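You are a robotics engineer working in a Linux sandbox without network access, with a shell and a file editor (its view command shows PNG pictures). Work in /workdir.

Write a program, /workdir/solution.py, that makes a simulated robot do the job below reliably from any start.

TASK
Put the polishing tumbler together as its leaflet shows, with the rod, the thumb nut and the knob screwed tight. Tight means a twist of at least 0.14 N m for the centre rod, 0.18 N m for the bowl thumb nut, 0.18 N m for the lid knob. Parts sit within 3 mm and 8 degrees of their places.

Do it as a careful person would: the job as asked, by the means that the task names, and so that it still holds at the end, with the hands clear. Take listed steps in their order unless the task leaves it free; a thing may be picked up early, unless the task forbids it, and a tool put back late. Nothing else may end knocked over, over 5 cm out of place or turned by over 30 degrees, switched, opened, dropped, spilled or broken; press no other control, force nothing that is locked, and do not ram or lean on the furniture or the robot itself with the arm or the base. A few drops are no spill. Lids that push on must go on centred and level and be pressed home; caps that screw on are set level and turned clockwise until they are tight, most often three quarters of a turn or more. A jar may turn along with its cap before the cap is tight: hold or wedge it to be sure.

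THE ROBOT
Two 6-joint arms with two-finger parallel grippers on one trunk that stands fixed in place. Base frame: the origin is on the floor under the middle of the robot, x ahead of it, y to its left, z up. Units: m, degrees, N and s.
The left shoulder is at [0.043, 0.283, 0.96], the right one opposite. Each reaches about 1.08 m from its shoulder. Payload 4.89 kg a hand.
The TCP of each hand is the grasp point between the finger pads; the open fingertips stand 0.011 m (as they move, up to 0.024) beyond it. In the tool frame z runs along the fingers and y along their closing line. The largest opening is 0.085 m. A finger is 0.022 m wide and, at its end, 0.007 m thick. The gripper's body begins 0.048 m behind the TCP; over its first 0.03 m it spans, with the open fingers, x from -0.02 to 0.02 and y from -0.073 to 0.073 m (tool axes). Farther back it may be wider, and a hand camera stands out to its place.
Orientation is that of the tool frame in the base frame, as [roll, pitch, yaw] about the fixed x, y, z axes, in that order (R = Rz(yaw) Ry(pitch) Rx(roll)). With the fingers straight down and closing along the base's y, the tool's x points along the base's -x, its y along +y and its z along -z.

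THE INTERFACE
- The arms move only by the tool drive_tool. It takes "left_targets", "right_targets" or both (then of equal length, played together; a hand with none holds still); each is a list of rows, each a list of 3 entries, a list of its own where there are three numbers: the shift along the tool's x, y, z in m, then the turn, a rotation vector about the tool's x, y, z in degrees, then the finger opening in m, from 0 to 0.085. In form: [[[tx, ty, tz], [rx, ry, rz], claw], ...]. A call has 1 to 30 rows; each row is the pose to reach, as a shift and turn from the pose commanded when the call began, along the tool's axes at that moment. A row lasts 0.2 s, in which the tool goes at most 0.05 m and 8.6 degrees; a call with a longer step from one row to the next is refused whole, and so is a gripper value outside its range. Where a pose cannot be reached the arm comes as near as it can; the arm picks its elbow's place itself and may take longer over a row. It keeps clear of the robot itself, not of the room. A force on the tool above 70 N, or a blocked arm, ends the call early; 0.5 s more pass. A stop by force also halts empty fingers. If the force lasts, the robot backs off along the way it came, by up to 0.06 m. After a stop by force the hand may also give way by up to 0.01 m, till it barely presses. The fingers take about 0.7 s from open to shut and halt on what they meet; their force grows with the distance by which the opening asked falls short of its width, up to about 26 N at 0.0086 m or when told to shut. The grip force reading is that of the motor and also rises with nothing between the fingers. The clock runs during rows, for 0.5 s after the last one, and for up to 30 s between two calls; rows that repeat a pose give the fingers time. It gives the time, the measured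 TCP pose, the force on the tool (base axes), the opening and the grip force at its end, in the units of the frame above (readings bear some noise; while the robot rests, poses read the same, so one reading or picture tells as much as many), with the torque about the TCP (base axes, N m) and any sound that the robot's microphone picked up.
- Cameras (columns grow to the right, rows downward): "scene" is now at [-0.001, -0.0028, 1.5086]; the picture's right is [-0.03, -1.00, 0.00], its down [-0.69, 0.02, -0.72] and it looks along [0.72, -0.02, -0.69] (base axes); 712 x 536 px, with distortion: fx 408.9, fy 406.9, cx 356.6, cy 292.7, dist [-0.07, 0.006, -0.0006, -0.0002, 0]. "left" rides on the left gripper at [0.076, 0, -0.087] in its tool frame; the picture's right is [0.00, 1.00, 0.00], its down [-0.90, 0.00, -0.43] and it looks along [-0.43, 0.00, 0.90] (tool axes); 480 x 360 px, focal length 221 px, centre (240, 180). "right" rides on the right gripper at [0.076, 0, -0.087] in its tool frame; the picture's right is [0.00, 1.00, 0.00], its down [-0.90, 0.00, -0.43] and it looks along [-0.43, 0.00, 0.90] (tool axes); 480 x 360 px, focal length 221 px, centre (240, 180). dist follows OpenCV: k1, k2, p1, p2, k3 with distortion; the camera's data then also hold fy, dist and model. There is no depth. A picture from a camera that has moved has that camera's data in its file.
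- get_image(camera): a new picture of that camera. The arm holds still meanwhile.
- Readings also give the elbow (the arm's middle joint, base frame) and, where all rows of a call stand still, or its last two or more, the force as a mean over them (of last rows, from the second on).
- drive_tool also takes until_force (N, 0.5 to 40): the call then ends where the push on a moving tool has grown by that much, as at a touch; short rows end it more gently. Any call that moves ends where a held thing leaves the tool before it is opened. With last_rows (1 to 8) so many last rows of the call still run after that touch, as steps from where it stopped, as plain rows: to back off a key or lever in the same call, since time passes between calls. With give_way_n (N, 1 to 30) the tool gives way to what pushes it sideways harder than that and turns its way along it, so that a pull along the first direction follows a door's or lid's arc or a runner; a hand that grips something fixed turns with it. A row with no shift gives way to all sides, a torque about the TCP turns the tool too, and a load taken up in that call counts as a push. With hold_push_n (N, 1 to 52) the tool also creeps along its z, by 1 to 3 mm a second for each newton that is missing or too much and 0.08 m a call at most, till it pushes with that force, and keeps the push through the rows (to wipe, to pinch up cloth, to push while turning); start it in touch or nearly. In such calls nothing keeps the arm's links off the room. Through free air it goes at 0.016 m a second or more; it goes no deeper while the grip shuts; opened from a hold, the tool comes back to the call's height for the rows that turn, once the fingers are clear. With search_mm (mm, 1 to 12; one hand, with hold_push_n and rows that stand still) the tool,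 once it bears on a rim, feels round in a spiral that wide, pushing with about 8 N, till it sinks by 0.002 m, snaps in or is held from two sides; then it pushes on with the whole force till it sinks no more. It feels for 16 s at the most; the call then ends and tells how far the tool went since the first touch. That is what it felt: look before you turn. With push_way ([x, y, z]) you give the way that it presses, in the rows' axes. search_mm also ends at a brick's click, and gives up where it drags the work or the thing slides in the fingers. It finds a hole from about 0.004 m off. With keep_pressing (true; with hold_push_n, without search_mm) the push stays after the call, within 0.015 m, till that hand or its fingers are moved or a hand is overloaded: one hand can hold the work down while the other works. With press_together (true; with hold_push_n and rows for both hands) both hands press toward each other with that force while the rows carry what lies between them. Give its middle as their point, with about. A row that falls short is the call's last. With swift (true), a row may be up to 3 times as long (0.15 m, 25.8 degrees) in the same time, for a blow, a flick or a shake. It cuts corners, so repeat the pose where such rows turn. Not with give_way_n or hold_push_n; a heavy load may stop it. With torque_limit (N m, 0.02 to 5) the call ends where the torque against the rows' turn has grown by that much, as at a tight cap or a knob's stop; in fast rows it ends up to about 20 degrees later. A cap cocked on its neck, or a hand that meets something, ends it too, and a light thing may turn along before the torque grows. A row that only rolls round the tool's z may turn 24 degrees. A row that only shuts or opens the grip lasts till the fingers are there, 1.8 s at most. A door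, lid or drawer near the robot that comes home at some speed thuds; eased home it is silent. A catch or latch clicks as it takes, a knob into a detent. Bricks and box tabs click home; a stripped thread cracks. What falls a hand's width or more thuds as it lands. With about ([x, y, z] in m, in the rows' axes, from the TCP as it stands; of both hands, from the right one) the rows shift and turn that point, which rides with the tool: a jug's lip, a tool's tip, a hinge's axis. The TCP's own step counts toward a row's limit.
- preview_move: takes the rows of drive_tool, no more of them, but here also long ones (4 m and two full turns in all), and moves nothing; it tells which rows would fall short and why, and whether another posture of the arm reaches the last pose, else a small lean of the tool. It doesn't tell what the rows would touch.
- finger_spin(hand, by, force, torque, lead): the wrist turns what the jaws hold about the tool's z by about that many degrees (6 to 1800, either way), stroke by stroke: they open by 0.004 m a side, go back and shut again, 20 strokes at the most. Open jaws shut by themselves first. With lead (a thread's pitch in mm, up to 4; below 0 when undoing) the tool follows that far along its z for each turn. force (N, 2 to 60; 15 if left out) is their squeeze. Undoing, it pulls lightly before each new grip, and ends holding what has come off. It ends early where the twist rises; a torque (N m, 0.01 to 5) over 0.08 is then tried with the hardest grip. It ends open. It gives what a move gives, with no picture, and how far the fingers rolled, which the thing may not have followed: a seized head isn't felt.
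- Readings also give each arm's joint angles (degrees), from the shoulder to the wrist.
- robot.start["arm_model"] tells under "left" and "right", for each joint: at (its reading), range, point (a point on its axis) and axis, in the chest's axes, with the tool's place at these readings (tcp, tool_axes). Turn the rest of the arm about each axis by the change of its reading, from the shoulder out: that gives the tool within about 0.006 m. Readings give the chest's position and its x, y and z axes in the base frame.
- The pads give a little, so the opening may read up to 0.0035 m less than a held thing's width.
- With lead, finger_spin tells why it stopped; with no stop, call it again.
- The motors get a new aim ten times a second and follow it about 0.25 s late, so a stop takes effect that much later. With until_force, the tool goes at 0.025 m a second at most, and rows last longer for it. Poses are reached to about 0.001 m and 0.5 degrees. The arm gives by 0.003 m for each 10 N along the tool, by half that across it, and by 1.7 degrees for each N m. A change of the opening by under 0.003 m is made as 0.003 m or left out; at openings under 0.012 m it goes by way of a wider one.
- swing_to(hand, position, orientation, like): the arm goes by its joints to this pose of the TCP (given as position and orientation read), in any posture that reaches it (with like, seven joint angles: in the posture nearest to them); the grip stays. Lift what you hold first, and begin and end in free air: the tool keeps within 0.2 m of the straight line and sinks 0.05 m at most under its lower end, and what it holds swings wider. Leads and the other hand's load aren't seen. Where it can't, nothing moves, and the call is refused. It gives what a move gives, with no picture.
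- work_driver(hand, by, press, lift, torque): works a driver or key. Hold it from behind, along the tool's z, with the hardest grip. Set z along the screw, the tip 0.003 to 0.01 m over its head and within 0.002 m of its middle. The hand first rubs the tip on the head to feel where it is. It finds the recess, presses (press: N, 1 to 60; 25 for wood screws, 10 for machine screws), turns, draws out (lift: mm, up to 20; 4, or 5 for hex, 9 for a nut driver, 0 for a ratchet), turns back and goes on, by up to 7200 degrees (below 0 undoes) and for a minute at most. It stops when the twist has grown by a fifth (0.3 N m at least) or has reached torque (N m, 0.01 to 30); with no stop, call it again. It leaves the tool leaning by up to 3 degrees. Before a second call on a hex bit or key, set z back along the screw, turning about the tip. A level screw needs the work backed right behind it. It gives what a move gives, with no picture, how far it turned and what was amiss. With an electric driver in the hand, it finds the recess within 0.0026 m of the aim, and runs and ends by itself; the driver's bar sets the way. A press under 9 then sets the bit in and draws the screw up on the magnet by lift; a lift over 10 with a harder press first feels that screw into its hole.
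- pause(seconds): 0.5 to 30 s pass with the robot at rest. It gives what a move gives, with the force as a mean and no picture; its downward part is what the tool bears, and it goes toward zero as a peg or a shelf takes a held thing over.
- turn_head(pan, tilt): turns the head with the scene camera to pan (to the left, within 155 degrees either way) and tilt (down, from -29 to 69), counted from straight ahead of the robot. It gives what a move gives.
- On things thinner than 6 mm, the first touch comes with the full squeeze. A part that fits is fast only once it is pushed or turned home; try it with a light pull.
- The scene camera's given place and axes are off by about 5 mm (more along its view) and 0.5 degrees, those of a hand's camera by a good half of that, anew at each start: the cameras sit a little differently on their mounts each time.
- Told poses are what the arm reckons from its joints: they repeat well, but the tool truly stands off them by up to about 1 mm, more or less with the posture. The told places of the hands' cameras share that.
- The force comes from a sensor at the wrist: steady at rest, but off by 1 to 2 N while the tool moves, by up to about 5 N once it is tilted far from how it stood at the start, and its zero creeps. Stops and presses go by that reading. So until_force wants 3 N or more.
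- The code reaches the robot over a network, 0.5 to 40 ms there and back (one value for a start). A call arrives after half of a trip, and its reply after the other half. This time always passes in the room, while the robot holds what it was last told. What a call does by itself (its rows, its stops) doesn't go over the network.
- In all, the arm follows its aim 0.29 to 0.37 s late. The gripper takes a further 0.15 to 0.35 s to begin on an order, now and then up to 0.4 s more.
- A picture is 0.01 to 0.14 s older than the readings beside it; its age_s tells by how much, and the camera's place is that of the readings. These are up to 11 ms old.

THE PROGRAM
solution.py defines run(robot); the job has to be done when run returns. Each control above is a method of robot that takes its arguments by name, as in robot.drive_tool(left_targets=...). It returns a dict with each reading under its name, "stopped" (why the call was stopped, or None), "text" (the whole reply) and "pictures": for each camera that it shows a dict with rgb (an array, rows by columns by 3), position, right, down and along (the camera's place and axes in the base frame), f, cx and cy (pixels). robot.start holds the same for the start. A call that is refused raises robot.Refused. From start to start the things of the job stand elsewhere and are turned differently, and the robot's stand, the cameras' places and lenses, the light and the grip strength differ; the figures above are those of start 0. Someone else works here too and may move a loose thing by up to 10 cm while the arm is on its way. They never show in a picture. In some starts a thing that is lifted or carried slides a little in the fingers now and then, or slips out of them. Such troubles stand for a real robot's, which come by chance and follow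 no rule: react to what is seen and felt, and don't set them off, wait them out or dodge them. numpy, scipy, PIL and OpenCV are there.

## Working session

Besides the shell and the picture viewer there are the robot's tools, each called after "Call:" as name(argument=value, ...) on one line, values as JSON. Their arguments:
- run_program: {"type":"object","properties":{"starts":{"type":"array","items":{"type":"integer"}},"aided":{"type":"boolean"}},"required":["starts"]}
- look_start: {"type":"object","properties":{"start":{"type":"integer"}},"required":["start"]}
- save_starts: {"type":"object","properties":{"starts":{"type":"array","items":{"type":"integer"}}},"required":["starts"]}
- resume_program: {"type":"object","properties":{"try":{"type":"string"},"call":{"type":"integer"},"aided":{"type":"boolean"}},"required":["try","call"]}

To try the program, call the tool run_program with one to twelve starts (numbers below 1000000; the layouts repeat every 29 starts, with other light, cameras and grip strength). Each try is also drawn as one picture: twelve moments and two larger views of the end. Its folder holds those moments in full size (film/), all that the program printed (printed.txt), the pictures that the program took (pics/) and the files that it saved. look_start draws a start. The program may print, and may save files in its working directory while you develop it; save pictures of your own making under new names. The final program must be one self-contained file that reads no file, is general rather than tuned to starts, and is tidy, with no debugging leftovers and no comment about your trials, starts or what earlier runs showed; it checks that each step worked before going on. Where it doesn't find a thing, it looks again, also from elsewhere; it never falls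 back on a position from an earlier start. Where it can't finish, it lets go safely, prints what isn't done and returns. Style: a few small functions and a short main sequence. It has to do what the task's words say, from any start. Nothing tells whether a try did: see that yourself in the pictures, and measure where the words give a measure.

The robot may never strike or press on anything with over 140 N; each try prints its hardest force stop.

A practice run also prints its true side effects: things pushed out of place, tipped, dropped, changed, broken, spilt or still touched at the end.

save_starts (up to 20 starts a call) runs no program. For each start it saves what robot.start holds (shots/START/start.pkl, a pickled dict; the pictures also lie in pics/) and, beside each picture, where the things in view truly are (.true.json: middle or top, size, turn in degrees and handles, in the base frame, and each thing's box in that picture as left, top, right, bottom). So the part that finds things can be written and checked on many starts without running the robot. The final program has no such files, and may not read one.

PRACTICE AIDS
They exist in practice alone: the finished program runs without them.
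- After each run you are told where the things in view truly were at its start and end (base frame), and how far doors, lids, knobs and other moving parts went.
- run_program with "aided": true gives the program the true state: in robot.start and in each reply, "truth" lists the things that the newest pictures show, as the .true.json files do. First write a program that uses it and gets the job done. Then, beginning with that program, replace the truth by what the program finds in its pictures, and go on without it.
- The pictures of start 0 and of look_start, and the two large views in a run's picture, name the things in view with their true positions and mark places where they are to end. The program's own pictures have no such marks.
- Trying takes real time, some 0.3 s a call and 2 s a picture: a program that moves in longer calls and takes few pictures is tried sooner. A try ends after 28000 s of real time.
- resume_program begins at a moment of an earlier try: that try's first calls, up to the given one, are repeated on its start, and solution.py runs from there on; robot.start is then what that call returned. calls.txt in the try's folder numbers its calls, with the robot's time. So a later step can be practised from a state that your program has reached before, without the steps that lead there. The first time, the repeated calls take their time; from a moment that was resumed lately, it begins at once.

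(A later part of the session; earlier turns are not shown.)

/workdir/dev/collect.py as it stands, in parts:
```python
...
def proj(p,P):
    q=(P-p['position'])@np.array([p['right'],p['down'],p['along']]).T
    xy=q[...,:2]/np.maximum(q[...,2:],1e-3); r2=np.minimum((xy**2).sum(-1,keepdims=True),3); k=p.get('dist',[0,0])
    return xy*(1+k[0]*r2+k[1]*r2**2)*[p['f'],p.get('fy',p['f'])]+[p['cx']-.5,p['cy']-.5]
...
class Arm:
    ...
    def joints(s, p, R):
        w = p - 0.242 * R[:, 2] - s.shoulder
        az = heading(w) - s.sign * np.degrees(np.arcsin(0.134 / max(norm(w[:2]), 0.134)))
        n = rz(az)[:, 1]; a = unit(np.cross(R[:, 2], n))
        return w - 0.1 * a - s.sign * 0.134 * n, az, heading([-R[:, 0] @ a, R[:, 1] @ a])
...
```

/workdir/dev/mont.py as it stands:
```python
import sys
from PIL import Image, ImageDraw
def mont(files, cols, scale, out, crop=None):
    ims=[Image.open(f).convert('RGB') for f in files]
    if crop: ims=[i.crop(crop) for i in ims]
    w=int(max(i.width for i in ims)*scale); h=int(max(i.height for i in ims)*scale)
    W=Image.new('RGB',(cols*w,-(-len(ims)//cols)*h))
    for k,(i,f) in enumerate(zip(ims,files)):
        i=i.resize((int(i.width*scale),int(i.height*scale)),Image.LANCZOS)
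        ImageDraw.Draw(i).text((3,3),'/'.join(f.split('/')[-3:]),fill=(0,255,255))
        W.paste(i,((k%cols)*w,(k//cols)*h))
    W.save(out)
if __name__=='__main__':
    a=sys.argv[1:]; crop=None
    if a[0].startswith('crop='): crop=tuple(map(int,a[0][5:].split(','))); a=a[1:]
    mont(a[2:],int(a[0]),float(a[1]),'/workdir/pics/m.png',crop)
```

Call:
run_program(starts=[29,31,32,4,34,36,37,42], aided=true)

```text
start 29: the program ran to its end; ended at 111 s after 95 calls; force stops 0; side effects: none; picture: runs/009_start29/film.png
truly, at the start (base frame, m): tumbler base middle [0.884, -0.028, 0.771], turned -82.0 degrees; coil spring middle [0.827, 0.085, 0.748], turned 179.0 degrees; coil spring middle [0.879, 0.079, 0.748], turned -179.0 degrees; coil spring middle [0.892, 0.165, 0.763], turned -135.0 degrees; coil spring middle [0.875, 0.24, 0.763], turned -76.0 degrees; motor plate middle [0.965, 0.27, 0.792], turned -90.0 degrees; rubber cushion middle [0.795, 0.27, 0.762], turned -90.0 degrees; tumbler bowl middle [0.933, -0.274, 0.783], turned -88.0 degrees; tumbler lid middle [0.737, -0.247, 0.76], turned 103.0 degrees; lid washer middle [0.749, -0.381, 0.758], turned -87.0 degrees; centre rod middle [1.064, -0.361, 0.752], turned -125.0 degrees; bowl thumb nut middle [0.941, -0.404, 0.755], turned 174.0 degrees; lid knob middle [0.83, -0.415, 0.757], turned -17.0 degrees
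truly, at the end (base frame, m): tumbler base middle [0.884, -0.028, 0.771], turned -82.0 degrees; coil spring middle [0.827, 0.085, 0.748], turned 179.0 degrees; coil spring middle [0.879, 0.079, 0.748], turned -179.0 degrees; coil spring middle [0.892, 0.165, 0.763], turned -135.0 degrees; coil spring middle [0.875, 0.24, 0.763], turned -76.0 degrees; motor plate middle [0.965, 0.27, 0.792], turned -90.0 degrees; rubber cushion middle [0.795, 0.27, 0.762], turned -90.0 degrees; tumbler bowl middle [0.933, -0.274, 0.783], turned -88.0 degrees; tumbler lid middle [0.737, -0.247, 0.76], turned 103.0 degrees; lid washer middle [0.749, -0.381, 0.758], turned -87.0 degrees; centre rod middle [1.064, -0.361, 0.752], turned -125.0 degrees; bowl thumb nut middle [0.941, -0.404, 0.755], turned 174.0 degrees; lid knob middle [0.83, -0.415, 0.757], turned -17.0 degrees
(array([ 0.675, -0.04 ,  0.74 ]), 0, 0.535)
head pan, tilt: [-0.1, 46.2]
hardest press of base, trunk or arm so far: 34 N
hardest press of base, trunk or arm so far: 34 N
hardest press of base, trunk or arm so far: 34 N

start 31: the program ran to its end; ended at 91 s after 87 calls; force stops 0; side effects: none; picture: runs/009_start31/film.png
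truly, at the start (base frame, m): tumbler base middle [0.551, -0.53, 0.771], turned -126.0 degrees; coil spring middle [0.55, -0.337, 0.748], turned -51.0 degrees; coil spring middle [0.662, -0.409, 0.763], turned -122.0 degrees; coil spring middle [0.607, -0.355, 0.763], turned -126.0 degrees; coil spring middle [0.744, -0.465, 0.763], turned -139.0 degrees; motor plate middle [0.842, -0.387, 0.792], turned -139.0 degrees; rubber cushion middle [0.73, -0.259, 0.762], turned -139.0 degrees; tumbler bowl middle [0.492, -0.746, 0.783], turned -135.0 degrees; tumbler lid middle [0.364, -0.619, 0.76], turned -135.0 degrees; lid washer middle [0.234, -0.693, 0.758], turned -135.0 degrees; centre rod middle [0.456, -0.86, 0.76], turned -139.0 degrees; bowl thumb nut middle [0.308, -0.822, 0.755], turned -85.0 degrees; lid knob middle [0.287, -0.72, 0.757], turned 131.0 degrees; bowl board middle [0.393, -0.718, 0.754], turned -135.0 degrees
truly, at the end (base frame, m): tumbler base middle [0.551, -0.53, 0.771], turned -126.0 degrees; coil spring middle [0.55, -0.337, 0.748], turned -51.0 degrees; coil spring middle [0.662, -0.409, 0.763], turned -122.0 degrees; coil spring middle [0.607, -0.355, 0.763], turned -126.0 degrees; coil spring middle [0.744, -0.465, 0.763], turned -139.0 degrees; motor plate middle [0.842, -0.387, 0.792], turned -139.0 degrees; rubber cushion middle [0.73, -0.259, 0.762], turned -139.0 degrees; tumbler bowl middle [0.492, -0.746, 0.783], turned -135.0 degrees; tumbler lid middle [0.364, -0.619, 0.76], turned -135.0 degrees; lid washer middle [0.234, -0.693, 0.758], turned -135.0 degrees; centre rod middle [0.456, -0.86, 0.76], turned -139.0 degrees; bowl thumb nut middle [0.308, -0.822, 0.755], turned -85.0 degrees; lid knob middle [0.287,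 -0.72, 0.757], turned 131.0 degrees; bowl board middle [0.393, -0.718, 0.754], turned -135.0 degrees
(array([ 0.43487067, -0.39244426,  0.74      ]), -45, 0.535)

start 32: the program ran to its end; ended at 110 s after 95 calls; force stops 0; side effects: none; picture: runs/009_start32/film.png
truly, at the start (base frame, m): tumbler base middle [0.87, -0.015, 0.771], turned -94.0 degrees; coil spring middle [0.742, 0.143, 0.763], turned -84.0 degrees; coil spring middle [0.734, 0.107, 0.763], turned 57.0 degrees; coil spring middle [0.91, 0.13, 0.763], turned 146.0 degrees; coil spring middle [0.788, 0.124, 0.763], turned -173.0 degrees; motor plate middle [0.913, 0.286, 0.792], turned -84.0 degrees; rubber cushion middle [0.744, 0.269, 0.762], turned -84.0 degrees; tumbler bowl middle [0.925, -0.23, 0.783], turned -90.0 degrees; tumbler lid middle [0.745, -0.23, 0.76], turned -90.0 degrees; lid washer middle [0.705, -0.375, 0.758], turned -90.0 degrees; centre rod middle [1.033, -0.4, 0.752], turned -72.0 degrees; bowl thumb nut middle [0.801, -0.423, 0.751], turned 36.0 degrees; lid knob middle [0.764, -0.359, 0.757], turned -137.0 degrees; bowl board middle [0.835, -0.28, 0.754], turned -90.0 degrees; spring board middle [0.833, 0.238, 0.752], turned -84.0 degrees
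truly, at the end (base frame, m): tumbler base middle [0.87, -0.015, 0.771], turned -94.0 degrees; coil spring middle [0.742, 0.143, 0.763], turned -84.0 degrees; coil spring middle [0.734, 0.107, 0.763], turned 57.0 degrees; coil spring middle [0.91, 0.13, 0.763], turned 146.0 degrees; coil spring middle [0.788, 0.124, 0.763], turned -173.0 degrees; motor plate middle [0.913, 0.286, 0.792], turned -84.0 degrees; rubber cushion middle [0.744, 0.269, 0.762], turned -84.0 degrees; tumbler bowl middle [0.925, -0.23, 0.783], turned -90.0 degrees; tumbler lid middle [0.745, -0.23, 0.76], turned -90.0 degrees; lid washer middle [0.705, -0.375, 0.758], turned -90.0 degrees; centre rod middle [1.033, -0.4, 0.752], turned -72.0 degrees; bowl thumb nut middle [0.801, -0.423, 0.751], turned 36.0 degrees; lid knob middle [0.764, -0.359, 0.757], turned -137.0 degrees
(array([ 0.61595348, -0.04925763,  0.74      ]), 1, 0.535)
stopped in row 4 (right hand): the arm was blocked; the commanded pose is now the measured one
stops so far: 1
stopped in row 4 (right hand): the arm was blocked (forearm on something outside); the commanded pose is now the measured one
stops so far: 2

start 4: the program ran to its end; ended at 96 s after 87 calls; force stops 0; side effects: none; picture: runs/009_start4/film.png
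truly, at the start (base frame, m): tumbler base middle [0.595, -0.492, 0.771], turned -146.0 degrees; coil spring middle [0.625, -0.295, 0.763], turned -86.0 degrees; coil spring middle [0.655, -0.361, 0.763], turned 164.0 degrees; coil spring middle [0.681, -0.335, 0.763], turned 70.0 degrees; coil spring middle [0.798, -0.443, 0.763], turned -133.0 degrees; motor plate middle [0.887, -0.355, 0.792], turned -133.0 degrees; rubber cushion middle [0.763, -0.239, 0.762], turned -133.0 degrees; tumbler bowl middle [0.514, -0.706, 0.783], turned -133.0 degrees; tumbler lid middle [0.382, -0.584, 0.76], turned -133.0 degrees; lid washer middle [0.254, -0.663, 0.758], turned -133.0 degrees; centre rod middle [0.565, -0.884, 0.753], turned 147.0 degrees; bowl thumb nut middle [0.405, -0.802, 0.755], turned 133.0 degrees; lid knob middle [0.324, -0.767, 0.757], turned -55.0 degrees; bowl board middle [0.414, -0.681, 0.754], turned -133.0 degrees
truly, at the end (base frame, m): tumbler base middle [0.595, -0.492, 0.771], turned -146.0 degrees; coil spring middle [0.625, -0.295, 0.763], turned -86.0 degrees; coil spring middle [0.655, -0.361, 0.763], turned 164.0 degrees; coil spring middle [0.681, -0.335, 0.763], turned 70.0 degrees; coil spring middle [0.798, -0.443, 0.763], turned -133.0 degrees; motor plate middle [0.887, -0.355, 0.792], turned -133.0 degrees; rubber cushion middle [0.763, -0.239, 0.762], turned -133.0 degrees; tumbler bowl middle [0.514, -0.706, 0.783], turned -133.0 degrees; tumbler lid middle [0.382, -0.584, 0.76], turned -133.0 degrees; lid washer middle [0.254, -0.663, 0.758], turned -133.0 degrees; centre rod middle [0.565, -0.884, 0.753], turned 147.0 degrees; bowl thumb nut middle [0.405, -0.802, 0.755], turned 133.0 degrees; lid knob middle [0.324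, -0.767, 0.757], turned -55.0 degrees; bowl board middle [0.414, -0.681, 0.754], turned -133.0 degrees
(array([ 0.46249329, -0.36321476,  0.74      ]), -44, 0.535)

start 34: the program ran to its end; ended at 108 s after 95 calls; force stops 0; side effects: none; picture: runs/009_start34/film.png
truly, at the start (base frame, m): tumbler base middle [0.844, -0.027, 0.771], turned -99.0 degrees; coil spring middle [0.853, 0.082, 0.748], turned 1.0 degrees; coil spring middle [0.675, 0.143, 0.763], turned -111.0 degrees; coil spring middle [0.889, 0.091, 0.755], turned -95.0 degrees; coil spring middle [0.798, 0.112, 0.763], turned 24.0 degrees; motor plate middle [0.915, 0.27, 0.792], turned -90.0 degrees; rubber cushion middle [0.745, 0.27, 0.762], turned -90.0 degrees; tumbler bowl middle [0.925, -0.23, 0.783], turned -90.0 degrees; tumbler lid middle [0.745, -0.23, 0.76], turned -90.0 degrees; lid washer middle [0.705, -0.375, 0.758], turned -90.0 degrees; centre rod middle [1.019, -0.408, 0.76], turned -22.0 degrees; bowl thumb nut middle [0.921, -0.394, 0.755], turned 63.0 degrees; lid knob middle [0.772, -0.427, 0.753], turned -111.0 degrees; spring board middle [0.83, 0.23, 0.752], turned -90.0 degrees; bowl board middle [0.835, -0.28, 0.754], turned -90.0 degrees
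truly, at the end (base frame, m): tumbler base middle [0.844, -0.027, 0.771], turned -99.0 degrees; coil spring middle [0.853, 0.082, 0.748], turned 1.0 degrees; coil spring middle [0.675, 0.143, 0.763], turned -111.0 degrees; coil spring middle [0.889, 0.091, 0.755], turned -95.0 degrees; coil spring middle [0.798, 0.112, 0.763], turned 24.0 degrees; motor plate middle [0.915, 0.27, 0.792], turned -90.0 degrees; rubber cushion middle [0.745, 0.27, 0.762], turned -90.0 degrees; tumbler bowl middle [0.925, -0.23, 0.783], turned -90.0 degrees; tumbler lid middle [0.745, -0.23, 0.76], turned -90.0 degrees; lid washer middle [0.705, -0.375, 0.758], turned -90.0 degrees; centre rod middle [1.019, -0.408, 0.76], turned -22.0 degrees; bowl thumb nut middle [0.921, -0.394, 0.755], turned 63.0 degrees; lid knob middle [0.772, -0.427, 0.753], turned -111.0 degrees
(array([ 0.625, -0.03 ,  0.74 ]), 0, 0.535)

start 36: the program ran to its end; ended at 114 s after 95 calls; force stops 0; side effects: none; picture: runs/009_start36/film.png
truly, at the start (base frame, m): tumbler base middle [0.871, -0.008, 0.771], turned -81.0 degrees; coil spring middle [0.753, 0.115, 0.763], turned -157.0 degrees; coil spring middle [0.834, 0.254, 0.763], turned -108.0 degrees; coil spring middle [0.683, 0.12, 0.763], turned 4.0 degrees; coil spring middle [0.841, 0.156, 0.763], turned 165.0 degrees; motor plate middle [0.923, 0.277, 0.792], turned -90.0 degrees; rubber cushion middle [0.753, 0.277, 0.762], turned -90.0 degrees; tumbler bowl middle [0.925, -0.23, 0.783], turned -90.0 degrees; tumbler lid middle [0.745, -0.23, 0.76], turned -90.0 degrees; lid washer middle [0.705, -0.375, 0.758], turned -90.0 degrees; centre rod middle [0.983, -0.351, 0.76], turned 89.0 degrees; bowl thumb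 nut middle [0.871, -0.349, 0.755], turned 54.0 degrees; lid knob middle [0.873, -0.423, 0.754], turned 70.0 degrees; spring board middle [0.838, 0.237, 0.752], turned -90.0 degrees; bowl board middle [0.835, -0.28, 0.754], turned -90.0 degrees
truly, at the end (base frame, m): tumbler base middle [0.871, -0.008, 0.771], turned -81.0 degrees; coil spring middle [0.753, 0.115, 0.763], turned -157.0 degrees; coil spring middle [0.834, 0.254, 0.763], turned -108.0 degrees; coil spring middle [0.683, 0.12, 0.763], turned 4.0 degrees; coil spring middle [0.841, 0.156, 0.763], turned 165.0 degrees; motor plate middle [0.923, 0.277, 0.792], turned -90.0 degrees; rubber cushion middle [0.753, 0.277, 0.762], turned -90.0 degrees; tumbler bowl middle [0.925, -0.23, 0.783], turned -90.0 degrees; tumbler lid middle [0.745, -0.23, 0.76], turned -90.0 degrees; lid washer middle [0.705, -0.375, 0.758], turned -90.0 degrees; centre rod middle [0.983, -0.351, 0.76], turned 89.0 degrees; bowl thumb nut middle [0.871, -0.349, 0.755], turned 54.0 degrees; lid knob middle [0.873, -0.423, 0.754], turned 70.0 degrees
(array([ 0.61420824, -0.05072714,  0.74      ]), -1, 0.535)
stopped in row 4 (right hand): the arm was blocked; the commanded pose is now the measured one
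stops so far: 1

start 37: the program ran to its end; ended at 116 s after 95 calls; force stops 0; side effects: none; picture: runs/009_start37/film.png
truly, at the start (base frame, m): tumbler base middle [0.852, -0.088, 0.771], turned -81.0 degrees; coil spring middle [0.706, 0.047, 0.748], turned 4.0 degrees; coil spring middle [0.76, 0.042, 0.755], turned -34.0 degrees; coil spring middle [0.803, 0.135, 0.763], turned 124.0 degrees; coil spring middle [0.846, 0.059, 0.748], turned -170.0 degrees; motor plate middle [0.871, 0.255, 0.792], turned -84.0 degrees; rubber cushion middle [0.702, 0.238, 0.762], turned -84.0 degrees; tumbler bowl middle [0.875, -0.28, 0.783], turned -90.0 degrees; tumbler lid middle [0.695, -0.28, 0.76], turned -90.0 degrees; lid washer middle [0.655, -0.425, 0.758], turned -90.0 degrees; centre rod middle [1.01, -0.421, 0.752], turned 27.0 degrees; bowl thumb nut middle [0.714, -0.384, 0.755], turned 91.0 degrees; lid knob middle [0.763, -0.43, 0.757], turned 66.0 degrees; bowl board middle [0.785, -0.33, 0.754], turned -90.0 degrees; spring board middle [0.791, 0.207, 0.752], turned -84.0 degrees
truly, at the end (base frame, m): tumbler base middle [0.852, -0.088, 0.771], turned -81.0 degrees; coil spring middle [0.706, 0.047, 0.748], turned 4.0 degrees; coil spring middle [0.76, 0.042, 0.755], turned -34.0 degrees; coil spring middle [0.803, 0.135, 0.763], turned 124.0 degrees; coil spring middle [0.846, 0.059, 0.748], turned -170.0 degrees; motor plate middle [0.871, 0.255, 0.792], turned -84.0 degrees; rubber cushion middle [0.702, 0.238, 0.762], turned -84.0 degrees; tumbler bowl middle [0.875, -0.28, 0.783], turned -90.0 degrees; tumbler lid middle [0.695, -0.28, 0.76], turned -90.0 degrees; lid washer middle [0.655, -0.425, 0.758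], turned -90.0 degrees; centre rod middle [1.01, -0.421, 0.752], turned 27.0 degrees; bowl thumb nut middle [0.714, -0.384, 0.755], turned 91.0 degrees; lid knob middle [0.763, -0.43, 0.757], turned 66.0 degrees
(array([ 0.55666071, -0.09029868,  0.74      ]), 1, 0.535)

start 42: the program ran to its end; ended at 111 s after 95 calls; force stops 0; side effects: none; picture: runs/009_start42/film.png
truly, at the start (base frame, m): tumbler base middle [0.887, -0.07, 0.771], turned -79.0 degrees; coil spring middle [0.699, 0.082, 0.763], turned -6.0 degrees; coil spring middle [0.925, 0.03, 0.748], turned 4.0 degrees; coil spring middle [0.755, 0.075, 0.763], turned -4.0 degrees; coil spring middle [0.857, 0.063, 0.763], turned 14.0 degrees; motor plate middle [0.915, 0.22, 0.792], turned -90.0 degrees; rubber cushion middle [0.745, 0.22, 0.762], turned -90.0 degrees; tumbler bowl middle [0.911, -0.302, 0.783], turned -85.0 degrees; tumbler lid middle [0.732, -0.318, 0.76], turned -85.0 degrees; lid washer middle [0.705, -0.466, 0.758], turned -85.0 degrees; centre rod middle [1.077, -0.425, 0.749], turned -109.0 degrees; bowl thumb nut middle [0.867, -0.419, 0.755], turned -61.0 degrees; lid knob middle [0.814, -0.456, 0.757], turned 5.0 degrees; bowl board middle [0.826, -0.36, 0.754], turned -85.0 degrees; spring board middle [0.83, 0.18, 0.752], turned -90.0 degrees
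truly, at the end (base frame, m): tumbler base middle [0.887, -0.07, 0.771], turned -79.0 degrees; coil spring middle [0.699, 0.082, 0.763], turned -6.0 degrees; coil spring middle [0.925, 0.03, 0.748], turned 4.0 degrees; coil spring middle [0.755, 0.075, 0.763], turned -4.0 degrees; coil spring middle [0.857, 0.063, 0.763], turned 14.0 degrees; motor plate middle [0.915, 0.22, 0.792], turned -90.0 degrees; rubber cushion middle [0.745, 0.22, 0.762], turned -90.0 degrees; tumbler bowl middle [0.911, -0.302, 0.783], turned -85.0 degrees; tumbler lid middle [0.732, -0.318, 0.76], turned -85.0 degrees; lid washer middle [0.705, -0.466, 0.758], turned -85.0 degrees; centre rod middle [1.077, -0.425, 0.749], turned -109.0 degrees; bowl thumb nut middle [0.867, -0.419, 0.755], turned -61.0 degrees; lid knob middle [0.814, -0.456, 0.757], turned 5.0 degrees
(array([ 0.60103071, -0.09158103,  0.74      ]), -3, 0.535)
head pan, tilt: [-2.7, 34.3]
head pan, tilt: [-2.7, 34.3]
```

```bash
cd /workdir && python3 - <<'EOF'
import sys; sys.path.insert(0,'dev')
from collect import *
class Rb: pass
for s in (29,32,36,34,42,37):
    D=pickle.load(open(f'runs/009_start{s}/views.pkl','rb')); r=Rb(); r.start=pickle.load(open('shots/0/start.pkl','rb'))
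    a=Arm(r,'right',D['table']); print(s,D['table'][0].round(3),[(t['name'][-4:],*(a.joints(v['tp'],v['tR'])[0]+a.shoulder).round(3).tolist()) for t,V in D['close'] for v in V if v['side']=='right' and (a.joints(v['tp'],v['tR'])[0]+a.shoulder)[1]<D['table'][0][1]-0.48])
EOF
grep -n -i -e stop -e block runs/009_start32/calls.txt | head; python3 dev/mont.py 3 0.9 runs/009_start32/film/0[6-8]* runs/009_start29/film/0[6-8]*
```

```text
29 [ 0.675 -0.04   0.74 ] [('sher', 0.616, -0.532, 1.112), ('knob', 0.695, -0.547, 1.112), (' nut', 0.811, -0.547, 1.111), (' rod', 0.849, -0.527, 1.078)]
32 [ 0.616 -0.049  0.74 ] [(' nut', 0.678, -0.547, 1.111), (' rod', 0.813, -0.546, 1.073)]
36 [ 0.614 -0.051  0.74 ] [('knob', 0.758, -0.547, 1.111)]
34 [ 0.625 -0.03   0.74 ] [('sher', 0.572, -0.526, 1.112), ('knob', 0.635, -0.54, 1.112), (' nut', 0.792, -0.54, 1.112), (' rod', 0.803, -0.54, 1.079)]
42 [ 0.601 -0.092  0.74 ] [('sher', 0.552, -0.596, 1.111), ('knob', 0.668, -0.596, 1.112), (' rod', 0.778, -0.577, 1.03)]
37 [ 0.557 -0.09   0.74 ] [('knob', 0.621, -0.573, 1.113), (' rod', 0.787, -0.574, 1.079)]
```

View /workdir/pics/m.png

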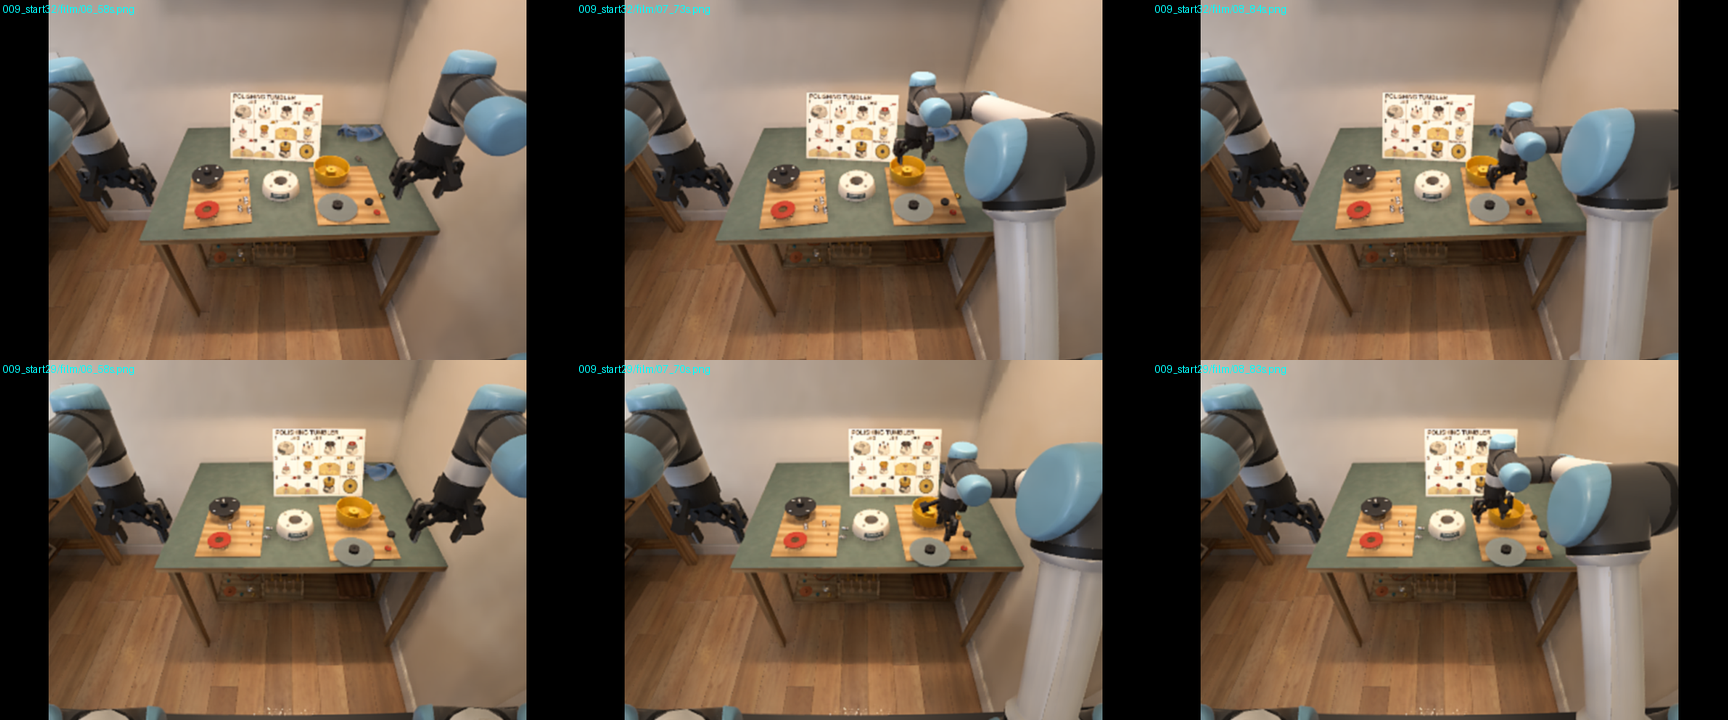

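```bash
cd /workdir && cat > dev/t2.py <<'EOF'
import sys; sys.path.insert(0,'dev')
from collect import *
from PIL import Image
S=(29,31,32,4,34,36,37,42)
W=Image.new('RGB',(1920,8*160))
for i,s in enumerate(S):
    D=pickle.load(open(f'runs/009_start{s}/views.pkl','rb')); k=0
    for name,half,which in (('rod',60,(0,1)),('nut',30,(0,1)),('knob',30,(0,1)),('coil',30,(0,1,2,5)),('base',100,(0,1))):
        L=[(t,v) for t,V in D['close'] if name in t['name'] for v in V]
        for j in which:
            t,v=L[j]; u,w=proj(v,np.array(t['centre'])).astype(int)
            W.paste(Image.fromarray(v['rgb']).crop((u-half,w-half,u+half,w+half)).resize((160,160),Image.LANCZOS),(k*160,i*160)); k+=1
W.save('pics/m.png')
EOF
python3 dev/t2.py
```

```text
(no output)
```

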